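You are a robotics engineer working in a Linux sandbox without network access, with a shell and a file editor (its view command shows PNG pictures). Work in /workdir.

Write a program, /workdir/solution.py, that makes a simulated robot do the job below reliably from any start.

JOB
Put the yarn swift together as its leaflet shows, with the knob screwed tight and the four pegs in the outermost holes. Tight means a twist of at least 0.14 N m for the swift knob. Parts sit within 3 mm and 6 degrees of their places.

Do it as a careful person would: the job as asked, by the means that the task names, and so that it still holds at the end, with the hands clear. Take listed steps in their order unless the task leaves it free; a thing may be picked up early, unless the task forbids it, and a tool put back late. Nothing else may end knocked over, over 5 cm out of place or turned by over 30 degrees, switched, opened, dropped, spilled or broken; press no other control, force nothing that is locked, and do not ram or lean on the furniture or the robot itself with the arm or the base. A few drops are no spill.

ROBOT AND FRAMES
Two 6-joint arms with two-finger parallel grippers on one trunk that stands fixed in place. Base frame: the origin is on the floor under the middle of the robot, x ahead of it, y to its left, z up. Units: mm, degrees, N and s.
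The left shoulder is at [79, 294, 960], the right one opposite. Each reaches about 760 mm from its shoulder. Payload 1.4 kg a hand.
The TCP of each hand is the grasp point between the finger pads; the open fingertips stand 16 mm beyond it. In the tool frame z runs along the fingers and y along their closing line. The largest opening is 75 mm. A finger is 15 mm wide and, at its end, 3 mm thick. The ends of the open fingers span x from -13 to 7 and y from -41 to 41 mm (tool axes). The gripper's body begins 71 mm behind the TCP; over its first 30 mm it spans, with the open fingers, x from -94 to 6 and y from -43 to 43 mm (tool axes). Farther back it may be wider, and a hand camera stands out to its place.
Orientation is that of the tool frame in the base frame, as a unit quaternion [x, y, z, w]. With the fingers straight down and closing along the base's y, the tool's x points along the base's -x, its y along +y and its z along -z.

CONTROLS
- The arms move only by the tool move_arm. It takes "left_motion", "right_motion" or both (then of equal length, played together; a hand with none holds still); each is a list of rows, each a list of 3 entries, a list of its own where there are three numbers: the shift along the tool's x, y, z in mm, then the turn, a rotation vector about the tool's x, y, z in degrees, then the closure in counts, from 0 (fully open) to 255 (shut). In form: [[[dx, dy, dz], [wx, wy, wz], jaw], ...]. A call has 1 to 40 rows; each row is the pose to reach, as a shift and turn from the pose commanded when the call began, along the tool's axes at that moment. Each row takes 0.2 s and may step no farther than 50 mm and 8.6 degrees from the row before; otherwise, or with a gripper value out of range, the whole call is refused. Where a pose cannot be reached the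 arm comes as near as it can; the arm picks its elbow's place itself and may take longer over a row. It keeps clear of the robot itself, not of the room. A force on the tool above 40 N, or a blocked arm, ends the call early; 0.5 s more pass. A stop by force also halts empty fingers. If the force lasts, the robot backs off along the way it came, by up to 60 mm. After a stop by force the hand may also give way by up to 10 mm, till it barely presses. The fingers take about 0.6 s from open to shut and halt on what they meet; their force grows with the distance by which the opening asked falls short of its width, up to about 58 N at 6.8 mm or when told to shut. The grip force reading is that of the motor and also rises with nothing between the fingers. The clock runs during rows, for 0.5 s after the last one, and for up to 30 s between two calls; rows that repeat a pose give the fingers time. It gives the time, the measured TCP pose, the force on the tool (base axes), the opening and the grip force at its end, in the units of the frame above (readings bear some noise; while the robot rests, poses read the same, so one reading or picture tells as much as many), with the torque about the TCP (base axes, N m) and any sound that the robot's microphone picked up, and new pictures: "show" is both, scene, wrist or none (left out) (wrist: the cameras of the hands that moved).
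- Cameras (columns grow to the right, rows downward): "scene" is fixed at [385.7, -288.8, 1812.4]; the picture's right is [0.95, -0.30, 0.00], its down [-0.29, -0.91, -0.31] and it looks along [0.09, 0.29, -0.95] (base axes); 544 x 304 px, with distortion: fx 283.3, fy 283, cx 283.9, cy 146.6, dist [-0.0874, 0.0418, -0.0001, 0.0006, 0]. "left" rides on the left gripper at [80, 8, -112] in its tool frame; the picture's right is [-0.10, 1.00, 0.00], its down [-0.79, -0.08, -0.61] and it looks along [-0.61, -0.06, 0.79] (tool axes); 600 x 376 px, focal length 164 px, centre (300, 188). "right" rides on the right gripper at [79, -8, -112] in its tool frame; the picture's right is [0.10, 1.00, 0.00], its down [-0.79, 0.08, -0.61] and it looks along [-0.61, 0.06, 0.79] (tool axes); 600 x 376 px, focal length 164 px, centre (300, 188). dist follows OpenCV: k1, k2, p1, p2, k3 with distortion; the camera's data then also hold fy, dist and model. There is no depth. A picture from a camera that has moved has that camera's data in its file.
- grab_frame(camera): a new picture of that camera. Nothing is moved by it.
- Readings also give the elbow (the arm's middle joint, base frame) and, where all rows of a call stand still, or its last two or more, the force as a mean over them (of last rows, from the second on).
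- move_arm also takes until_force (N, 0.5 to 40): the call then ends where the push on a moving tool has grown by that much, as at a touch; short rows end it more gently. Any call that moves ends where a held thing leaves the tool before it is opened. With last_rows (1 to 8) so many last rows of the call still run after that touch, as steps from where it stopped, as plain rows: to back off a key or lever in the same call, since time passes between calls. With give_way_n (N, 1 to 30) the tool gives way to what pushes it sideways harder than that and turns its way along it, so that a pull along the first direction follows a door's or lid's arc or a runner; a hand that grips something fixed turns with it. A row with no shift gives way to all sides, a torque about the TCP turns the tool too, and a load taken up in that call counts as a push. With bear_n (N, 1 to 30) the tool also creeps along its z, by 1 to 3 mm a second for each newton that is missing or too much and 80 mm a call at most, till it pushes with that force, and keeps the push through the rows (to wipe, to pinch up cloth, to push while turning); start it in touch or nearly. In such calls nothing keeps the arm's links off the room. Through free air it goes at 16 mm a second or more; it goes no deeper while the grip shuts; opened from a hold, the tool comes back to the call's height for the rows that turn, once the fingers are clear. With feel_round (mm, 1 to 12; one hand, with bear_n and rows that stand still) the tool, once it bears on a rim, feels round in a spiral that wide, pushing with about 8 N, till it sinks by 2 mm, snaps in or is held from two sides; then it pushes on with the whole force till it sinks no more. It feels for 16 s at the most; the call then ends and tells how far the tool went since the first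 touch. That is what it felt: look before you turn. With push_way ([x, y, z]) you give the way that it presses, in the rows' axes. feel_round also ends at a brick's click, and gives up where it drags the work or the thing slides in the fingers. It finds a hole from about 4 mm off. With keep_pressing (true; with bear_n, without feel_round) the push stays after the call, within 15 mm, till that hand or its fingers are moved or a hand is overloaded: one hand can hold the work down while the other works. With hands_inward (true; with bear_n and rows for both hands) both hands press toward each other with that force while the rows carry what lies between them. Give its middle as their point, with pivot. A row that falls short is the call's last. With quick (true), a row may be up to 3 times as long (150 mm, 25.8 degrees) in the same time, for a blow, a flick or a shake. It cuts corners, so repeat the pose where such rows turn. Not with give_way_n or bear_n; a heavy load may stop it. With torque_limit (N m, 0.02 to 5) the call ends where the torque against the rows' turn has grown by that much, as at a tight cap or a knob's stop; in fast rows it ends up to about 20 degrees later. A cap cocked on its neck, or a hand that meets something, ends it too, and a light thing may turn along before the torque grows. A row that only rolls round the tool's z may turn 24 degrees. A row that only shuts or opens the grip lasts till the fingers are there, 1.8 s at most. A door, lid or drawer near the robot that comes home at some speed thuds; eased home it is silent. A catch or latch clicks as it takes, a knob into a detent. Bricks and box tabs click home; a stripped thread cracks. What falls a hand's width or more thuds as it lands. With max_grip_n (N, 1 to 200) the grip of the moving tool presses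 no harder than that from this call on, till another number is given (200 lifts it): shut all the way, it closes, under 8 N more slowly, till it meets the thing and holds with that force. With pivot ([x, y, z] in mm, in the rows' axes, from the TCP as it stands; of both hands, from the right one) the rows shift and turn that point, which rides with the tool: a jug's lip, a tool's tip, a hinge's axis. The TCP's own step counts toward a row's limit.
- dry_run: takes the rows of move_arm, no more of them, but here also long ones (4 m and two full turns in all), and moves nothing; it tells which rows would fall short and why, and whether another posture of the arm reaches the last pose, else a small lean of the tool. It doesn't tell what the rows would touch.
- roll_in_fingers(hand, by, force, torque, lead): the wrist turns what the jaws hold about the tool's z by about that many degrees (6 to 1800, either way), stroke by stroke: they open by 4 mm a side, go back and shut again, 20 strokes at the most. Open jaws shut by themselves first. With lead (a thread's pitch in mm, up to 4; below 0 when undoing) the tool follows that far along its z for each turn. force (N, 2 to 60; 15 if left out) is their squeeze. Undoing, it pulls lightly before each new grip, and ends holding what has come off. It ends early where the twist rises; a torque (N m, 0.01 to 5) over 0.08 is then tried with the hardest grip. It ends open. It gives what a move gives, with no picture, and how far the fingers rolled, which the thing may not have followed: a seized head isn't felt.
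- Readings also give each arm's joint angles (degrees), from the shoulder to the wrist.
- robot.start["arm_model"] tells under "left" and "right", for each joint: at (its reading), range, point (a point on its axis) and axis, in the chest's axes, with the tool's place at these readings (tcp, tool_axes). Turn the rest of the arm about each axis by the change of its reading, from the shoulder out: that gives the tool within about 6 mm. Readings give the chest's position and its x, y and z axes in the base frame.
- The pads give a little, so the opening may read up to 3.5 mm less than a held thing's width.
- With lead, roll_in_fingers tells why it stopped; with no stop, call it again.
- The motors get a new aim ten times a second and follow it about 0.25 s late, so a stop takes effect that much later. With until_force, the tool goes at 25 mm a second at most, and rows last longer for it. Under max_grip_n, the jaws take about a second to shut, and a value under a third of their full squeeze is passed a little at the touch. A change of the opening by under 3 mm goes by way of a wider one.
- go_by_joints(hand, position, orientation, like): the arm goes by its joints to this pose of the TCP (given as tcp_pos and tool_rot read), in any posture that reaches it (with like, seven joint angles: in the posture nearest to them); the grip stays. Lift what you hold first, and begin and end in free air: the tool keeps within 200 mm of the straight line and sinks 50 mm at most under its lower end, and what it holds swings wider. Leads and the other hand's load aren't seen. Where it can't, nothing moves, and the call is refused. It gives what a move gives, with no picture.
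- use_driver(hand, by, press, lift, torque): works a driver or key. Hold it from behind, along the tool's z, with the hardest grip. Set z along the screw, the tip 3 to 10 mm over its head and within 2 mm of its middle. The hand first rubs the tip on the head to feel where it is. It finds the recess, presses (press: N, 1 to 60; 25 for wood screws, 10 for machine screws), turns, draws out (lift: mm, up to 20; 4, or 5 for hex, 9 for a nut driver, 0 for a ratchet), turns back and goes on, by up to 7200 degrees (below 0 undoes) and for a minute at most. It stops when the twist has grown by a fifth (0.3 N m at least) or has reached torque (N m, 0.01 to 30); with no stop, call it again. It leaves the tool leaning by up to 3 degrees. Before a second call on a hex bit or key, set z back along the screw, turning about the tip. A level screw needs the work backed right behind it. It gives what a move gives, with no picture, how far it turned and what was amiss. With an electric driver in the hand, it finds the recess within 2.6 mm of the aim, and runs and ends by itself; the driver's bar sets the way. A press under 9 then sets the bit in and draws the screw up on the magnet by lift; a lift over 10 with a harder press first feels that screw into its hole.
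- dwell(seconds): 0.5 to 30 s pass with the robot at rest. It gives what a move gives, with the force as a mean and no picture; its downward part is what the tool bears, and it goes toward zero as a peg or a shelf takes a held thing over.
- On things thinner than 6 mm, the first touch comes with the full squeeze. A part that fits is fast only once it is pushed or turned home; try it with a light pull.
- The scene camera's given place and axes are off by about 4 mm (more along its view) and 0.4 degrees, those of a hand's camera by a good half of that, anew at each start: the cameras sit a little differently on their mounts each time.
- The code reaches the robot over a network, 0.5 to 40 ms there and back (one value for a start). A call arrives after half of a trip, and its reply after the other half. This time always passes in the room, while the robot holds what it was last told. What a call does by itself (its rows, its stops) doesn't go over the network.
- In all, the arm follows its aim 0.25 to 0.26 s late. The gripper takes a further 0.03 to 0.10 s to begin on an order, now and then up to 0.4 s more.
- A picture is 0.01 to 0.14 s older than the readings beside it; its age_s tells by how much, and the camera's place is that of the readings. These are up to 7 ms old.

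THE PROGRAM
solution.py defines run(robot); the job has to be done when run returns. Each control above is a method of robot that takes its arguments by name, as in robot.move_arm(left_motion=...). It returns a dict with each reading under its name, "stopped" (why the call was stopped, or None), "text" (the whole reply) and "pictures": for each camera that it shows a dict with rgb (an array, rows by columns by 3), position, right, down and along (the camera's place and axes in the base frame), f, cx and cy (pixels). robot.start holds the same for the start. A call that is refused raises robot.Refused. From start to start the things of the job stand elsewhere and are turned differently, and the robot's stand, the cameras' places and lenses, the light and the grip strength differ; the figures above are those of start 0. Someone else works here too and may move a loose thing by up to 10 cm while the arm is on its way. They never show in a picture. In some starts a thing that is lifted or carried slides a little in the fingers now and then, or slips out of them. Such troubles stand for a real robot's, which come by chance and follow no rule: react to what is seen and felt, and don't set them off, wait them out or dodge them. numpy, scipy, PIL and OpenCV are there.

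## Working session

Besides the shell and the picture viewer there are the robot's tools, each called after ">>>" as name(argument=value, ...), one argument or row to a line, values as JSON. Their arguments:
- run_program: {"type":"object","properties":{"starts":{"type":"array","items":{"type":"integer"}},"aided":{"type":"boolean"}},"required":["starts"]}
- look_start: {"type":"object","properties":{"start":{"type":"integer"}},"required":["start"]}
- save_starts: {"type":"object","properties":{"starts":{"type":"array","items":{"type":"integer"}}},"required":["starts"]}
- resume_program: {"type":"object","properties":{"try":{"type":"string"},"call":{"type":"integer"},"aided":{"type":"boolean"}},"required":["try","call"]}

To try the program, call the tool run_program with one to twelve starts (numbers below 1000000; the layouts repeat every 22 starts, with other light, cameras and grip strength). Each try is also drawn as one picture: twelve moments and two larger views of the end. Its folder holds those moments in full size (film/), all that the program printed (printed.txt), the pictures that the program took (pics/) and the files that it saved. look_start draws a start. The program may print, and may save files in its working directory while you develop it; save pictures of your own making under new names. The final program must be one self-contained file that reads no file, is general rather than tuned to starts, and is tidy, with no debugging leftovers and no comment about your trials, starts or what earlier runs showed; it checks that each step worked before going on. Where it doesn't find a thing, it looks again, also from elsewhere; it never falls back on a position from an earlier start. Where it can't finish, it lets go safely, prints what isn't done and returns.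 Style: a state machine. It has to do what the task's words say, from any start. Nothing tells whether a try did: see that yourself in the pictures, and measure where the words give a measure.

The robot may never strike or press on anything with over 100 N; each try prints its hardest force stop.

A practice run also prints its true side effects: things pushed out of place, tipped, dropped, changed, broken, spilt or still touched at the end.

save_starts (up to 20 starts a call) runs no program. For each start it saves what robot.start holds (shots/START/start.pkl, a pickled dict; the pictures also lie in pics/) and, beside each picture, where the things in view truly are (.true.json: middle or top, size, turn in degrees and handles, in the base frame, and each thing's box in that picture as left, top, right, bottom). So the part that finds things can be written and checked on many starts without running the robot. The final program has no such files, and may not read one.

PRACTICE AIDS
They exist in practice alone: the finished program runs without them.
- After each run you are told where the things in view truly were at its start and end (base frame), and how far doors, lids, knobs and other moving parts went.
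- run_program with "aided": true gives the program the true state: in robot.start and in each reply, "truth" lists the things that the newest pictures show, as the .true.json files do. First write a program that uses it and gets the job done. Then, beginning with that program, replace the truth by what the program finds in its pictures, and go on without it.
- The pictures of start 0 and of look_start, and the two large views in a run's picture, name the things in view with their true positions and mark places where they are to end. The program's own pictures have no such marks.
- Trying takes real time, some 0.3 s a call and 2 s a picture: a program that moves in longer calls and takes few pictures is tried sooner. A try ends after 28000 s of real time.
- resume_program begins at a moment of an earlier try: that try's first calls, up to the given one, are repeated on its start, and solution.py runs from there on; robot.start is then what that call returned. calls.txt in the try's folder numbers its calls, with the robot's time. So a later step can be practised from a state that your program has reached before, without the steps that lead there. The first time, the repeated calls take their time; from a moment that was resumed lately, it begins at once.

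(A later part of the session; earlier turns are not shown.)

>>> run_program(
  starts=[97,103,109,112,118],
)

```text
start 97: the program ran to its end; ended at 277 s after 164 calls; force stops 0; side effects: none; picture: runs/058_start97/film.png
truly, at the start (base frame, mm): cross foot middle [362.0, -384.0, 757.0], turned -83.0 degrees; nylon spacer middle [459.0, -328.0, 760.0], turned 30.0 degrees; wooden washer middle [350.0, -200.0, 746.0], turned 112.0 degrees; swift arm middle [587.0, -47.0, 758.0], turned -90.0 degrees; swift arm middle [648.0, -107.0, 758.0], turned -90.0 degrees; skein peg middle [472.0, 253.0, 816.0], turned -90.0 degrees; skein peg middle [472.0, 203.0, 816.0], turned -90.0 degrees; skein peg middle [472.0, 153.0, 816.0], turned -90.0 degrees; skein peg middle [472.0, 103.0, 816.0], turned -90.0 degrees; swift knob middle [535.0, -218.0, 759.0], turned -65.0 degrees; swift base middle [472.0, -77.0, 790.0], turned -45.0 degrees; blue parts board middle [522.0, -77.0, 754.0], turned -90.0 degrees
truly, at the end (base frame, mm): cross foot middle [459.0, -81.0, 759.0], turned 45.0 degrees; wooden washer middle [350.0, -200.0, 746.0], turned 112.0 degrees; swift arm middle [460.0, -81.0, 800.0], turned -105.0 degrees; swift arm middle [460.0, -81.0, 800.0], turned 165.0 degrees; skein peg middle [472.0, 253.0, 816.0], turned -90.0 degrees; skein peg middle [472.0, 203.0, 816.0], turned -90.0 degrees; skein peg middle [472.0, 153.0, 816.0], turned -90.0 degrees; skein peg middle [472.0, 103.0, 816.0], turned -90.0 degrees; swift knob middle [535.0, -218.0, 759.0], turned -65.0 degrees; swift base middle [459.0, -82.0, 790.0], turned -45.0 degrees; blue parts board middle [522.0, -77.0, 754.0], turned -90.0 degrees; yarn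 swift leaflet middle [854.0, 15.0, 873.0], turned -99.0 degrees
19 SIDE foot False [18.8, 27.2, 26.8]
89 SIDE lower False [5.4, 6.4, 4.6, 2.7]
137 SIDE upper False [13.6, 10.0, 9.4, 5.4]
UPPER DONE {}

start 103: the program ran to its end; ended at 276 s after 137 calls; force stops 0; side effects: none; picture: runs/058_start103/film.png
truly, at the start (base frame, mm): cross foot middle [483.0, -397.0, 759.0], turned 95.0 degrees; nylon spacer middle [522.0, -179.0, 760.0], turned 97.0 degrees; wooden washer middle [423.0, -149.0, 755.0], turned -72.0 degrees; swift arm middle [637.0, 3.0, 758.0], turned -90.0 degrees; swift arm middle [698.0, -57.0, 758.0], turned -90.0 degrees; skein peg middle [522.0, 303.0, 816.0], turned -90.0 degrees; skein peg middle [522.0, 253.0, 816.0], turned -90.0 degrees; skein peg middle [522.0, 203.0, 816.0], turned -90.0 degrees; skein peg middle [522.0, 153.0, 816.0], turned -90.0 degrees; swift knob middle [638.0, -415.0, 759.0], turned 23.0 degrees; swift base middle [522.0, -27.0, 790.0], turned -45.0 degrees; blue parts board middle [572.0, -27.0, 754.0], turned -90.0 degrees
truly, at the end (base frame, mm): cross foot middle [730.0, -195.0, 777.0], turned 62.0 degrees; nylon spacer middle [730.0, -195.0, 798.0], turned -54.0 degrees; wooden washer middle [423.0, -149.0, 755.0], turned -72.0 degrees; swift arm middle [642.0, -2.0, 782.0], turned -91.0 degrees; swift arm middle [698.0, -57.0, 758.0], turned -90.0 degrees; skein peg middle [522.0, 303.0, 816.0], turned -90.0 degrees; skein peg middle [522.0, 253.0, 816.0], turned -90.0 degrees; skein peg middle [522.0, 203.0, 816.0], turned -90.0 degrees; skein peg middle [522.0, 153.0, 816.0], turned -90.0 degrees; swift knob middle [638.0, -415.0, 759.0], turned 23.0 degrees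; blue parts board middle [572.0, -27.0, 754.0], turned -90.0 degrees; yarn swift leaflet middle [895.0, 72.0, 873.0], turned -81.0 degrees; swift base middle [730.0, -195.0, 808.0], turned 152.0 degrees
19 SIDE foot False [14.5, 11.0, 10.4]
!! 90 lower/bring_in_reach: the lower is not where it was ['m', 'pull', 'sight']
110 SIDE lower True [-3.6, -2.0, -4.8]
!! 116 lower/turn_over: the right arm stopped: a row fell short ['take_over', 'travel', 'follow']
!! 125 lower/recover: the right arm stopped: a row fell short ['back_off', 'rise', 'follow']
!! 127 lower/recover: the right arm stopped: a row fell short ['back_off', 'rise', 'follow']
!! 129 lower/recover: the right arm stopped: a row fell short ['back_off', 'rise', 'follow']
!! 131 lower/give_up: the right arm stopped: a row fell short ['back_off', 'rise', 'follow']
!! 133 lower/give_up: the right arm stopped: a row fell short ['back_off', 'rise', 'follow']
!! 135 lower/give_up: the right arm stopped: a row fell short ['back_off', 'rise', 'follow']
!! 137 lower/give_up: the right arm stopped: a row fell short ['back_off', 'rise', 'follow']
Not done: lower, upper, washer, knob, tightening, peg1, peg2, peg3, peg4, inspection; the right arm stopped: a row fell short.
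END ['lower', 'upper', 'washer', 'knob', 'tightening', 'peg1', 'peg2', 'peg3', 'peg4', 'inspection'] {'lower': 9} real 634 cpu 63

start 109: the program ran to its end; ended at 450 s after 230 calls; force stops 0; side effects: none; picture: runs/058_start109/film.png
truly, at the start (base frame, mm): cross foot middle [386.0, -209.0, 759.0], turned -92.0 degrees; nylon spacer middle [559.0, -256.0, 760.0], turned -149.0 degrees; wooden washer middle [600.0, -344.0, 755.0], turned 143.0 degrees; swift arm middle [587.0, 53.0, 758.0], turned -90.0 degrees; swift arm middle [648.0, -7.0, 758.0], turned -90.0 degrees; skein peg middle [472.0, 353.0, 816.0], turned -90.0 degrees; skein peg middle [472.0, 303.0, 816.0], turned -90.0 degrees; skein peg middle [472.0, 253.0, 816.0], turned -90.0 degrees; skein peg middle [472.0, 203.0, 816.0], turned -90.0 degrees; swift knob middle [481.0, -388.0, 755.0], turned 40.0 degrees; swift base middle [472.0, 23.0, 790.0], turned -45.0 degrees; blue parts board middle [522.0, 23.0, 754.0], turned -90.0 degrees
truly, at the end (base frame, mm): cross foot middle [468.0, 23.0, 759.0], turned -136.0 degrees; wooden washer middle [600.0, -344.0, 755.0], turned 143.0 degrees; swift arm middle [468.0, 23.0, 800.0], turned -104.0 degrees; swift arm middle [468.0, 23.0, 800.0], turned 166.0 degrees; skein peg middle [472.0, 353.0, 816.0], turned -90.0 degrees; skein peg middle [472.0, 303.0, 816.0], turned -90.0 degrees; skein peg middle [472.0, 253.0, 816.0], turned -90.0 degrees; skein peg middle [472.0, 203.0, 816.0], turned -90.0 degrees; swift knob middle [481.0, -389.0, 755.0], turned 40.0 degrees; swift base middle [468.0, 23.0, 790.0], turned -46.0 degrees; blue parts board middle [522.0, 23.0, 754.0], turned -90.0 degrees;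 yarn swift leaflet middle [850.0, 98.0, 873.0], turned -91.0 degrees
19 SIDE foot False [12.6, 9.0, 7.2]
84 SIDE lower False [17.6, 14.0, 10.6]
172 SIDE upper False [5.8, 6.0, 2.6, 3.7]
UPPER DONE {}

start 112: the program ran to its end; ended at 216 s after 118 calls; force stops 0; side effects: swift arm is still touched; picture: runs/058_start112/film.png
truly, at the start (base frame, mm): cross foot middle [472.0, -297.0, 759.0], turned -90.0 degrees; nylon spacer middle [470.0, -486.0, 751.0], turned 75.0 degrees; wooden washer middle [407.0, -216.0, 746.0], turned 119.0 degrees; swift arm middle [637.0, 3.0, 758.0], turned -90.0 degrees; swift arm middle [698.0, -57.0, 758.0], turned -90.0 degrees; skein peg middle [522.0, 303.0, 816.0], turned -90.0 degrees; skein peg middle [522.0, 253.0, 816.0], turned -90.0 degrees; skein peg middle [522.0, 203.0, 816.0], turned -90.0 degrees; skein peg middle [522.0, 153.0, 816.0], turned -90.0 degrees; swift knob middle [531.0, -154.0, 759.0], turned 151.0 degrees
truly, at the end (base frame, mm): cross foot middle [520.0, -28.0, 759.0], turned -136.0 degrees; nylon spacer middle [521.0, -28.0, 780.0], turned 120.0 degrees; wooden washer middle [407.0, -216.0, 746.0], turned 119.0 degrees; swift arm middle [504.0, -109.0, 973.0], turned -150.0 degrees; swift arm middle [698.0, -57.0, 758.0], turned -90.0 degrees; skein peg middle [522.0, 303.0, 816.0], turned -90.0 degrees; skein peg middle [522.0, 253.0, 816.0], turned -90.0 degrees; skein peg middle [522.0, 203.0, 816.0], turned -90.0 degrees; skein peg middle [522.0, 153.0, 816.0], turned -90.0 degrees; swift knob middle [531.0, -154.0, 759.0], turned 151.0 degrees; swift base middle [521.0, -28.0, 790.0], turned -46.0 degrees; blue parts board middle [572.0, -27.0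, 754.0], turned -90.0 degrees
!! 15 foot/fetch: the foot is not where it was ['pick', 'pick', 'check_place']
30 SIDE foot False [10.1, 10.6, 8.1]
96 SIDE lower False [6.0, 1.0, 2.0]
!! 102 lower/turn_over: the left arm stopped: a row fell short ['take_over', 'travel', 'follow']
!! 104 lower/recover: the left arm stopped: a row fell short ['back_off', 'rise', 'follow']
!! 106 lower/recover: the left arm stopped: a row fell short ['back_off', 'rise', 'follow']
!! 108 lower/recover: the left arm stopped: a row fell short ['back_off', 'rise', 'follow']
!! 110 lower/recover: the left arm stopped: a row fell short ['back_off', 'rise', 'follow']
!! 112 lower/give_up: the left arm stopped: a row fell short ['back_off', 'rise', 'follow']
!! 114 lower/give_up: the left arm stopped: a row fell short ['back_off', 'rise', 'follow']
!! 116 lower/give_up: the left arm stopped: a row fell short ['back_off', 'rise', 'follow']
!! 118 lower/give_up: the left arm stopped: a row fell short ['back_off', 'rise', 'follow']
Not done: lower, upper, washer, knob, tightening, peg1, peg2, peg3, peg4, inspection; the left arm stopped: a row fell short.
END ['lower', 'upper', 'washer', 'knob', 'tightening', 'peg1', 'peg2', 'peg3', 'peg4', 'inspection'] {'foot': 1, 'lower': 9} real 503 cpu 49

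start 118: the program ran to its end; ended at 434 s after 224 calls; force stops 0; side effects: none; picture: runs/058_start118/film.png
truly, at the start (base frame, mm): cross foot middle [444.0, -266.0, 759.0], turned -66.0 degrees; nylon spacer middle [531.0, -93.0, 760.0], turned 86.0 degrees; wooden washer middle [558.0, -292.0, 755.0], turned -14.0 degrees; swift arm middle [587.0, 103.0, 758.0], turned -90.0 degrees; swift arm middle [648.0, 43.0, 758.0], turned -90.0 degrees; skein peg middle [472.0, 403.0, 816.0], turned -90.0 degrees; skein peg middle [472.0, 353.0, 816.0], turned -90.0 degrees; skein peg middle [472.0, 303.0, 816.0], turned -90.0 degrees; skein peg middle [472.0, 253.0, 816.0], turned -90.0 degrees; swift knob middle [579.0, -153.0, 759.0], turned -6.0 degrees; swift base middle [472.0, 73.0, 790.0], turned -45.0 degrees; blue parts board middle [522.0, 73.0, 754.0], turned -90.0 degrees
truly, at the end (base frame, mm): cross foot middle [466.0, 75.0, 759.0], turned 44.0 degrees; wooden washer middle [558.0, -292.0, 755.0], turned -14.0 degrees; swift arm middle [466.0, 74.0, 800.0], turned -74.0 degrees; swift arm middle [467.0, 75.0, 800.0], turned -164.0 degrees; skein peg middle [472.0, 403.0, 816.0], turned -90.0 degrees; skein peg middle [472.0, 353.0, 816.0], turned -90.0 degrees; skein peg middle [472.0, 303.0, 816.0], turned -90.0 degrees; skein peg middle [472.0, 253.0, 816.0], turned -90.0 degrees; swift knob middle [579.0, -153.0, 759.0], turned -6.0 degrees; swift base middle [466.0, 75.0, 790.0], turned -46.0 degrees; blue parts board middle [522.0, 73.0, 754.0], turned -90.0 degrees; yarn swift leaflet middle [833.0, 60.0, 873.0], turned -93.0 degrees
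19 SIDE foot False [11.4, 12.7, 7.0]
91 SIDE lower False [16.8, 17.8, 10.4, 14.0]
164 SIDE upper False [8.3, 4.8, 6.6, 4.0]
UPPER DONE {}
```

```bash
cd /workdir; sed -n '/fetch lower/,$p' runs/058_start103/log.txt | cut -c1-210 | head -70; echo; sed -n '/fetch lower/,$p' runs/058_start112/log.txt | cut -c1-260 | head -30; python - <<'EOF'
import pickle
for run,ns in (('058_start103',(115,116,125)),('058_start112',(102,103,104))):
  with open(f'/workdir/runs/{run}/replies.pkl','rb') as f:
    try:
        while True:
            x=pickle.load(f)
            if x[0] in ns: print(run,x[0],x[1],[len(v) for k,v in x[2].items() if 'motion' in k],'\n',x[3]['text'][:1500])
    except EOFError: pass
EOF
```

```text
== 87 t149.8 fetch lower
  87   planned lower l c10.8 off -67 z25 pitch 38 roll 15 seat14
== 87 t149.8 bring_in_reach lower
  89 r pull      FAIL [ 670. -208.  858.] F[-8. -2. 16.] w11.9
  90 r pull      FAIL [ 670. -208.  858.] F[-8. -2. 16.] w11.9
!! 90 lower/bring_in_reach: the lower is not where it was ['m', 'pull', 'sight']
== 90 t161.7 recover lower
  92 r overlook  0.60 [ 404. -309.  968.] F[2. 1. 1.] w75.0
  94 r overlook  FAIL [ 485. -213.  943.] F[1. 0. 0.] w75.0
  96 r overlook  0.60 [ 415. -221.  992.] F[ 3. -0.  2.] w75.0
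  98 r overlook  0.62 [ 403. -309.  969.] F[-2. -0.  0.] w75.0
 100 r overlook  FAIL [ 484. -211.  945.] F[-1. -1. -1.] w75.0
 102 r overlook  0.59 [ 414. -222.  990.] F[2. 0. 0.] w75.0
 103   find lower True [641.  50. 749.] y-90 t0
== 103 t191.1 fetch lower
 103   planned lower l c 8.9 off -25 z25 pitch 38 roll 15 seat14
 106 l pick      0.56 [638.  77. 813.] F[1. 0. 1.] w46.0 lower 0.79/82 [640.3  51.3 758. ] y-90.3 t0.0
 108 l pick      0.60 [639.  76. 794.] F[1. 1. 1.] w46.0 lower 0.72/90 [640.3  51.5 758. ] y-90.3 t0.0
 110 l pick      0.58 [638.  76. 775.] F[-2.  0.  2.] w46.0 lower 0.67/85 [640.4  51.5 758. ] y-90.3 t0.0
110 SIDE lower True [-3.6, -2.0, -4.8]
 112 l pick      0.60 [638.  76. 776.] F[-8.  2.  2.] w30.6 lower 0.80/67 [641.1  41.5 758.9] y-90.7 t0.0
== 112 t216.7 insert lower
== 112 t216.7 turn_over lower
 114 l hold_out  0.50 [484. 138. 976.] F[ 4.  1. -1.] w29.3 lower 0.01/68 [505.8 106.8 972. ] y-29.4 t82.2 miss[-81.4  32.4  62.1][-105.1   75.1  179.8]
 114   planned lower r c 2.2 off  38 z19 pitch 30 roll  0 seat14
!! 116 lower/turn_over: the right arm stopped: a row fell short ['take_over', 'travel', 'follow']
== 116 t241.2 recover lower
!! 125 lower/recover: the right arm stopped: a row fell short ['back_off', 'rise', 'follow']
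== 125 t263.2 recover lower
!! 127 lower/recover: the right arm stopped: a row fell short ['back_off', 'rise', 'follow']
== 127 t265.3 recover lower
!! 129 lower/recover: the right arm stopped: a row fell short ['back_off', 'rise', 'follow']
== 129 t267.4 give_up lower
!! 131 lower/give_up: the right arm stopped: a row fell short ['back_off', 'rise', 'follow']
== 131 t269.5 give_up lower
!! 133 lower/give_up: the right arm stopped: a row fell short ['back_off', 'rise', 'follow']
== 133 t271.5 give_up lower
!! 135 lower/give_up: the right arm stopped: a row fell short ['back_off', 'rise', 'follow']
== 135 t273.6 give_up lower
!! 137 lower/give_up: the right arm stopped: a row fell short ['back_off', 'rise', 'follow']
END ['lower', 'upper', 'washer', 'knob', 'tightening', 'peg1', 'peg2', 'peg3', 'peg4', 'inspection'] {'lower': 9} real 634 cpu 63

== 90 t158.5 fetch lower
  90   planned lower r c10.3 off  51 z25 pitch 38 roll-15 seat14
== 90 t158.5 bring_in_reach lower
  90   pull False
== 90 t158.5 fetch lower
  90   planned lower r c10.3 off  51 z25 pitch 38 roll-15 seat14
  92 r pick      0.75 [635. -47. 815.] F[-3. -1.  1.] w45.9 lower 0.85/91 [637.3   2.9 758. ] y-90.4 t0.0
  94 r pick      0.72 [632. -48. 786.] F[-5. -1.  1.] w45.9 lower 0.87/85 [637.3   2.9 758. ] y-90.4 t0.0
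  96 r pick      0.72 [633. -49. 774.] F[-6. -1.  1.] w45.9 lower 0.83/88 [637.3   2.9 758. ] y-90.4 t0.0
96 SIDE lower False [6.0, 1.0, 2.0]
  98 r pick      0.71 [634. -48. 775.] F[5. 1. 2.] w30.4 lower 0.82/76 [637.    3.9 758.8] y-90.2 t0.5
== 98 t177.5 turn_over lower
 100 r hold_out  0.88 [ 468. -148.  977.] F[ 3. -1. -2.] w30.4 lower 0.82/75 [ 505.1 -108.   972.8] y-150.3 t81.8 miss[-12.6  82.8 -37.5][ 39.  -65.7 180.5]
 100   planned lower l c 7.6 off -24 z19 pitch 30 roll  0 seat15
!! 102 lower/turn_over: the left arm stopped: a row fell short ['take_over', 'travel', 'follow']
== 102 t199.3 recover lower
!! 104 lower/recover: the left arm stopped: a row fell short ['back_off', 'rise', 'follow']
== 104 t201.4 recover lower
!! 106 lower/recover: the left arm stopped: a row fell short ['back_off', 'rise', 'follow']
== 106 t203.5 recover lower
!! 108 lower/recover: the left arm stopped: a row fell short ['back_off', 'rise', 'follow']
== 108 t205.6 recover lower
!! 110 lower/recover: the left arm stopped: a row fell short ['back_off', 'rise', 'follow']
== 110 t207.7 give_up lower
!! 112 lower/give_up: the left arm stopped: a row fell short ['back_off', 'rise', 'follow']
== 112 t209.8 give_up lower
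!! 114 lower/give_up: the left arm stopped: a row fell short ['back_off', 'rise', 'follow']
== 114 t212.0 give_up lower
!! 116 lower/give_up: the left arm stopped: a row fell short ['back_off', 'rise', 'follow']
== 116 t214.1 give_up lower
058_start103 115 move_arm [40] 
 t: 239.3
left_tcp_pos: [479.6, 146.3, 981.2]
left_tool_rot: [-0.031, 0.772, -0.628, 0.09]
left_wrist_force: [2.4, 1.5, -2.1]
left_torque: [0.12, 0.07, 0.06]
left_width: 29.3
left_grip_force: 51.2
left_joint angles: [-1.8, 32.1, 0.0, 96.7, 14.2, 14.1, 32.0]
left_elbow: [220.2, 305.0, 1183.9]
right_tcp_pos: [247.4, -241.2, 987.2]
right_tool_rot: [0.783, 0.425, 0.285, -0.354]
right_wrist_force: [0.5, -0.1, 2.5]
right_torque: [-0.04, 0.05, 0.06]
right_width: 75.0
right_grip_force: 0.0
right_joint angles: [-33.4, -9.7, 0.0, 137.6, 80.4, 41.8, 76.7]
right_elbow: [39.9, -286.9, 1220.1]
right joints allow a turn about the tool's z of: [40.0, -220.0]
chest position: [-0.0, -0.1, 960.1]
chest axes: [[1.0, 0.0, 0.0], [0.0, 1.0, 0.0], [0.0, 0.0, 1.0]]
058_start103 116 move_arm [21] 
 t: 241.2
left_tcp_pos: [479.6, 146.4, 981.2]
left_tool_rot: [-0.031, 0.772, -0.629, 0.09]
left_wrist_force: [3.8, 1.4, -1.8]
left_torque: [0.14, 0.07, 0.02]
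left_width: 29.3
left_grip_force: 50.2
left_joint angles: [-1.9, 32.1, 0.0, 96.7, 14.2, 14.1, 32.0]
left_elbow: [220.2, 305.0, 1183.9]
right_tcp_pos: [247.7, -241.4, 973.8]
right_tool_rot: [0.817, 0.284, 0.263, -0.428]
right_wrist_force: [5.4, -2.4, 4.5]
right_torque: [-0.1, 0.33, 0.63]
right_width: 74.6
right_grip_force: 0.0
right_joint angles: [-36.5, -7.3, 0.0, 143.4, 79.5, 37.5, 87.2]
right_elbow: [49.1, -292.0, 1222.1]
right hand out of reach, approached as far as the arm can: row 7 (row 7: the arm would meet the robot's body; short by 11.0 mm and 4.0 degrees)
right joints allow a turn about the tool's z of: [30.0, -230.0]
chest position: [-0.0, -0.1, 960.1]
chest axes: [[1.0, 0.0, 0.0], [0.0, 1.0, 0.0], [0.0, 0.0, 1.0]]
058_start103 125 move_arm [11] 
 t: 263.2
left_tcp_pos: [620.6, 82.8, 873.5]
left_tool_rot: [0.673, 0.64, -0.178, 0.326]
left_wrist_force: [1.1, 0.0, -1.5]
left_torque: [-0.01, 0.04, 0.02]
left_width: 53.0
left_grip_force: 0.1
left_joint angles: [14.8, 66.1, 0.0, 32.4, 56.2, 53.3, -69.5]
left_elbow: [312.8, 232.9, 1067.0]
right_tcp_pos: [247.2, -249.8, 986.9]
right_tool_rot: [0.818, 0.294, 0.293, -0.397]
right_wrist_force: [6.7, 2.3, -3.4]
right_torque: [0.1, -0.32, 0.13]
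right_width: 74.5
right_grip_force: 0.0
right_joint angles: [-39.7, -10.9, 0.0, 142.3, 82.0, 37.8, 84.0]
right_elbow: [37.3, -280.9, 1219.0]
right hand out of reach, approached as far as the arm can: row 3 (row 3: the arm would meet the robot's body; short by 28.0 mm and 6.0 degrees)
right joints allow a turn about the tool's z of: [0.0, 0.0]
chest position: [-0.0, -0.1, 960.1]
chest axes: [[1.0, 0.0, 0.0], [0.0, 1.0, 0.0], [0.0, 0.0, 1.0]]
058_start112 102 move_arm [21] 
 t: 199.3
left_tcp_pos: [229.6, 221.0, 990.3]
left_tool_rot: [0.785, -0.312, 0.288, 0.452]
left_wrist_force: [3.1, -2.8, 0.3]
left_torque: [-0.02, -0.06, 0.05]
left_width: 74.8
left_grip_force: 0.2
left_joint angles: [-34.9, -10.2, 0.0, 146.3, 84.7, 34.3, 79.6]
left_elbow: [38.0, 284.9, 1220.0]
left hand out of reach, approached as far as the arm can: row 7 (row 7: the arm would meet the robot's body; short by 13.0 mm and 5.0 degrees)
right_tcp_pos: [460.8, -153.5, 986.8]
right_tool_rot: [0.03, 0.772, 0.626, 0.102]
right_wrist_force: [2.3, -1.0, -2.4]
right_torque: [-0.12, 0.06, -0.04]
right_width: 30.3
right_grip_force: 56.9
right_joint angles: [-2.9, 27.3, 0.0, 102.5, 13.4, 14.0, 30.6]
right_elbow: [201.1, -306.9, 1195.0]
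left joints allow a turn about the tool's z of: [0.0, -10.0]
chest position: [0.1, -0.1, 960.0]
chest axes: [[1.0, 0.0, 0.0], [0.0, 1.0, 0.0], [0.0, 0.0, 1.0]]
058_start112 103 move_arm [4] 
 t: 200.6
left_tcp_pos: [229.8, 221.1, 990.3]
left_tool_rot: [0.785, -0.311, 0.288, 0.452]
left_wrist_force: [3.1, -1.0, 0.7]
left_mean force: [3.27, -0.51, 0.35]
left_torque: [0.03, -0.05, -0.09]
left_width: 74.8
left_grip_force: 0.0
left_joint angles: [-34.9, -10.2, 0.0, 146.3, 84.7, 34.2, 79.6]
left_elbow: [38.0, 284.9, 1220.0]
right_tcp_pos: [460.7, -153.5, 986.8]
right_tool_rot: [0.03, 0.772, 0.626, 0.102]
right_wrist_force: [2.6, -1.5, -2.2]
right_mean force: [2.49, -0.8, -1.76]
right_torque: [-0.09, 0.06, -0.06]
right_width: 30.3
right_grip_force: 57.1
right_joint angles: [-2.9, 27.3, 0.0, 102.5, 13.4, 14.0, 30.6]
right_elbow: [201.1, -306.9, 1195.0]
left joints allow a turn about the tool's z of: [0.0, -10.0]
chest position: [0.1, -0.1, 960.0]
chest axes: [[1.0, 0.0, 0.0], [0.0, 1.0, 0.0], [0.0, 0.0, 1.0]]
058_start112 104 move_arm [10] 
 t: 201.4
left_tcp_pos: [229.8, 221.1, 990.3]
left_tool_rot: [0.785, -0.311, 0.288, 0.452]
left_wrist_force: [4.7, -0.3, -0.1]
left_torque: [0.0, -0.01, -0.11]
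left_width: 74.8
left_grip_force: 0.1
left_joint angles: [-34.9, -10.2, 0.0, 146.3, 84.7, 34.2, 79.6]
left_elbow: [38.0, 284.9, 1220.0]
left hand out of reach, approached as far as the arm can: row 1 (row 1: the arm would meet the robot's body; short by 16.0 mm and 5.0 degrees)
right_tcp_pos: [460.7, -153.5, 986.8]
right_tool_rot: [0.03, 0.772, 0.626, 0.102]
right_wrist_force: [3.9, -0.2, -2.6]
right_torque: [-0.13, 0.05, -0.04]
right_width: 30.3
right_grip_force: 56.9
right_joint angles: [-2.9, 27.3, 0.0, 102.5, 13.4, 14.0, 30.6]
right_elbow: [201.1, -306.9, 1195.0]
left joints allow a turn about the tool's z of: [0.0, -10.0]
chest position: [0.1, -0.1, 960.0]
chest axes: [[1.0, 0.0, 0.0], [0.0, 1.0, 0.0], [0.0, 0.0, 1.0]]
```

View /workdir/runs/058_start103/film.png

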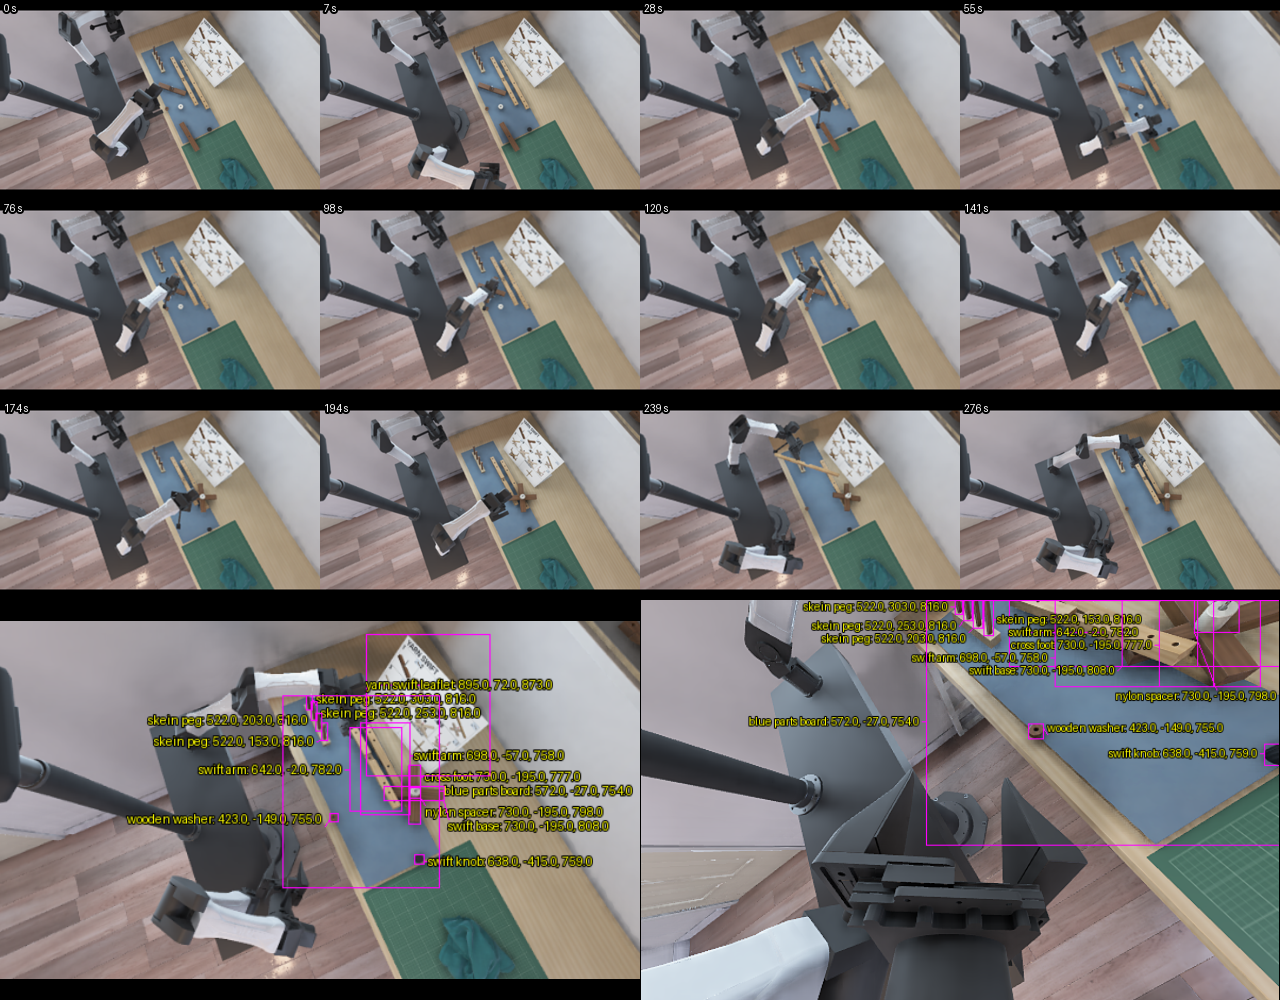

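```bash
cd /workdir/src; wc -l *.py; cat 50_bench.py
```

```text
   132 10_math.py
   190 20_shapes.py
   218 30_vision.py
   359 40_hand.py
   212 50_bench.py
   249 60_find.py
   454 70_skills.py
   268 80_job.py
  2082 total
# ------------------------------------------------------------------------- the bench and its map

ON_PLANE = np.array([1., 1., 0., 0., 0., .4])
FREE = np.array([1., 1., 1., 1., 1., 1.])
Z_TURN = np.array([0., 0., 0., 0., 0., 1.])
IN_AIR, SLIDING = .3, np.array([.5, .5, 0, 0, 0, 0])
FINGER_ROOM, HANDS_APART = 16., 50.
STAND_FRONT, STAND_TOP = 155., 895.
LINE_OF_SIGHT = np.outer(np.linspace(.15, .9, 12), (80, 0, -112))


def grasps(kind):
    """Tool poses in a part's frame that pinch it, and how awkward each is."""
    shape, headings = SHAPES[kind], np.arange(0, 360, 15)
    if shape.boxes:
        offsets = np.array([20, 34, 46, 62, 80])[:4 if shape.length < 300 else None]
        rolls, lifts = ((-8, 0, 8), (0, 5)) if shape.length < 300 else (np.arange(-21, 22, 3), (0,))
        choices = grid(np.r_[-offsets, offsets], (0, 180), range(-10, 41, 10), rolls, lifts)
    elif kind == 'peg':
        choices = grid((0,), headings, range(10, 66, 5), (0,), (0,))
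    else:
        choices = grid((0,), headings, range(-24, 49, 6), (0,), (0, 4))
    offset, heading, pitch, roll, lift = choices.T
    R = spin(X, roll) @ aim(heading, pitch)
    place = np.outer(offset, X) - R @ (.5, 0, 2 if kind == 'peg' else 9)
    if kind == 'peg':
        place[:, 2] += 88
    else:
        tips = np.vstack(on_both_fingers(FINGER[:6], shape.width + FINGER_ROOM))
        place[:, 2] = 2. + lift - (R @ tips.T)[:, 2].min(1)
    cost = (offset / 45) ** 2 + (roll / 6) ** 2 + lift / 2 + ((pitch - (35 if kind == 'peg' else 22)) / 18) ** 2
    return pose(R, place), cost


class Plan:
    """Which hand takes a part, how, and to which of the seats."""

    def __init__(self, hand, part, grasp, seat, cost):
        self.hand, self.part, self.grasp, self.seat, self.cost = hand, part, grasp, seat, cost


class Bench:
    """Both hands and what is known of the things before them."""

    def __init__(self, robot):
        self.robot = robot
        self.hands = [Hand(robot, side) for side in ('left', 'right')]
        self.things, self.view = {}, None

    def riders(self, part):
        """The part and all that rides on it."""
        return [thing for thing in self.things.values() if part in thing.lineage()]

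    def other(self, hand):
        return self.hands[hand is self.hands[0]]

    def match(self, hand, view, *sought):
        """Fit the hand and the things to a picture; `sought` ones may be far off."""
        things = list(self.things.values())
        if np.trace(hand.node.cov[3:, 3:]) > .6:
            align([view], things, hand.node)
        for thing in sought:
            align([view], things, thing)
        return Fit([view], things)

    def age(self, hand):
        """Allow for the little that things may have moved since the last look."""
        for thing in self.things.values():
            if thing is hand.load:
                thing.T, thing.cov, give = hand.hold, np.zeros((6, 6)), GIVE_IN_FINGERS.get(thing.kind, 1)
                thing.doubt((.25, .25, 1.5 * give, 0, 0, 0), shift(hand.T[:3, 3]))
                thing.doubt((0, 0, 0, .7, 2 * give, .5), hand.T)
            elif thing.kind == 'lower' and thing.parent:
                thing.doubt((.1, .1, 0, .1, .1, 1))
            elif thing.kind == 'upper' and thing.parent:
                thing.doubt(Z_TURN * .5)
            elif thing.kind != 'board' and thing.parent is None:
                thing.doubt(ON_PLANE * (.7 if thing.kind == 'base' and hand.load else .15))

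    def look(self, hand, part=None, doubt=None):
        """Take a picture and correct everything by it. What doesn't match is sought farther off."""
        view, sought = hand.view(), []
        for points in self.other(hand).limbs() if self.other(hand).load else ():
            view.hide(points)
        self.age(hand)
        fit = self.match(hand, view)
        suspects = [(thing, Z_TURN * 12 if thing.parent else (3, 3, 0, 0, 0, 10)) for thing in fit.things
                    if thing.kind == 'base' or thing.kind == 'lower' and thing.parent is self.things.get('base')]
        for suspect, sigma in suspects + [(part, doubt)] * bool(part):
            riders = self.riders(suspect)
            if fit.match(*riders) < .72 and (suspect is part or fit.shown(*riders) > 20):
                known = suspect.cov
                suspect.doubt(sigma, hand.T if suspect is hand.load else None)
                wider = self.match(hand, view, *sought, suspect)
                if wider.match(*riders) > fit.match(*riders) + .1:
                    fit, sought = wider, sought + [suspect]
                else:
                    suspect.cov = known
        resting = [thing for thing in fit.things if thing is not hand.load]
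        around = [thing for thing in resting if thing is not part or thing.parent]

        def quality(f):
            matches = [f.match(*things) for things in (around, resting) if f.shown(*things) > 12]
            return max(matches, default=f.match(*f.things))

        if quality(fit) < .65:
            hand.unsettle()
            fit = max(fit, self.match(hand, view, *sought), key=quality)
        if quality(fit) < .5:
            return None
        if hand.load in sought:
            hand.hold = fit.corrected(hand.load)
        fit.keep()
        hand.learn()
        view.node.parent, self.view = copy.copy(hand.node), view
        return fit

    def gaps(self, points, spare=()):
        """How far points are from the table, the robot's stand and, less a margin, from the things."""
        x, z = points[..., 0], points[..., 2]
        gaps = np.minimum(z - TABLE_TOP, np.maximum(x - STAND_FRONT, z - STAND_TOP))
        for thing in self.things.values():
            if thing not in spare and not any(hand.load is thing for hand in self.hands):
                margin = 0 if thing.kind == 'board' else 2.5
                gaps = np.minimum(gaps, thing.shape.distance(apply(inv(thing.world()), points)) - margin)
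        return gaps

    def clearance(self, tools, width, spare=(), load=None):
        """How far the gripper, with a load in it, stays from everything else at these poses."""
        balls = gripper_balls(width)
        if load:
            hull = apply(load.T, load.shape.hull())
            balls = np.vstack([balls, np.c_[hull, np.zeros(len(hull))]])
        return (self.gaps(apply(tools, balls[:, :3]), spare) - balls[:, 3]).min(-1)

    def best_plan(self, part, seats, lift, extra, variety):
        """The easiest way to take a part to one of the seats, coming from `lift` mm above it.

        The seats have extra costs. With some variety, a grasp that has failed isn't chosen over and over.
        A bar that one hand holds out is taken by the other, from its far face.
        """
        def strain(hand, tools, height):
            room = np.minimum(hand.calibration.inverse(tools)[1], hand.calibration.inverse(above(tools, height))[1] + 1)
            return np.where(room > 4, 14 / np.maximum(room, 4), np.inf)

        holds, awkward = grasps(part.kind)
        awkward = awkward + variety * np.random.default_rng(variety).random(len(holds))
        opening, best = part.shape.width + FINGER_ROOM, None
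        lifted = apply(above(part.world(), np.array([20, 35])), part.shape.hull())
        if part.parent is None and self.gaps(lifted, [part]).min() < -2:
            return None
        for hand in (hand for hand in self.hands if hand.load is None):
            giver = self.other(hand)
            picks = part.world() @ (part.shape.underside() @ holds if giver.load else holds)
            cost = awkward + strain(hand, picks, 22)
            if giver.load:
                cost[abs(holds[:, 0, 3] - inv(part.T)[0, 3]) < HANDS_APART] = np.inf
            usable = np.flatnonzero(cost < np.inf)
            usable = usable[np.argsort(cost[usable])][:400]
            if len(usable):
                cost[usable] += 4 * (self.gaps(apply(picks[usable], LINE_OF_SIGHT), [part]).min(1) < 3)
                usable = usable[self.clearance(picks[usable], opening, [part]) > 1]
                usable = usable[np.argsort(cost[usable])][:120]
            if len(usable) == 0:
                continue
            total = cost[usable, None] + extra + 2 * strain(hand, seats @ holds[usable, None], lift) ** 2
            for flat in np.argsort(total, None)[:300]:
                i, k = np.unravel_index(flat, total.shape)
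                if total[i, k] >= (best.cost if best else np.inf):
                    break
                if self.clearance(above(seats[k] @ holds[usable[i]], 3), part.shape.width + 12, [part]) > 1:
                    best = Plan(hand, part, holds[usable[i]], k, total[i, k])
        return best

    @staticmethod
    def within_reach(hand, tools):
        """The poses, drawn toward the arm's foot as far as it takes to reach them."""
        for _ in range(5):
            inward = unit((hand.kinematics.points[0] - tools[..., :3, 3]) * (1, 1, 0))
            tools = shift(inward * np.clip(4 - hand.calibration.inverse(tools)[1], 0, 40)[..., None]) @ tools
        return tools

    def climb(self, hand, start, height):
        """True joint angles on the way up from a pose."""
        tools = self.within_reach(hand, above(start, height * np.r_[0, eased(height, 25)]))
        return hand.calibration.possible(hand.calibration.inverse(tools)[0])

    def rise(self, hand, height):
        hand.follow(self.climb(hand, hand.T, height)[1:])

    def travel(self, hand, goal, width=None):
        """Go to a pose through free air, over the things in the way."""
        if hand.adrift:
            hand.anchor()
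        top, best = max(hand.T[2, 3], goal[2, 3]), None
        for level in (0, top, top + 25, top + 50, top + 80, top + 120, top + 160):
            up, down = (self.climb(hand, T, max(level - T[2, 3], 0)) for T in (hand.T, goal))
            ends = hand.calibration.forward(np.array([up[-1], down[-1]]))
            length = max(norm(ends[1, :3, 3] - ends[0, :3, 3]), 5 * abs(down[-1] - up[-1]).max())
            probes = up[-1] + np.outer(np.linspace(0, 1, int(length / 12) + 2), down[-1] - up[-1])
            gap = self.clearance(hand.calibration.forward(probes), max(hand.width, width or 0), load=hand.load).min()
            if best is None or gap > best[0]:
                across = up[-1] + np.outer(eased(length, 36), down[-1] - up[-1])
                best = gap, np.vstack([up[1:] if level > hand.T[2, 3] else up[:0], across,
                                       down[-2::-1] if level > goal[2, 3] else down[:0]])
            if gap > 15:
                break
        if best[0] < 3:
            raise Trouble(f'there is no free way for the {hand.side} hand')
        hand.follow(best[1], None if width is None else jaw_for(width), trim=IN_AIR)
```

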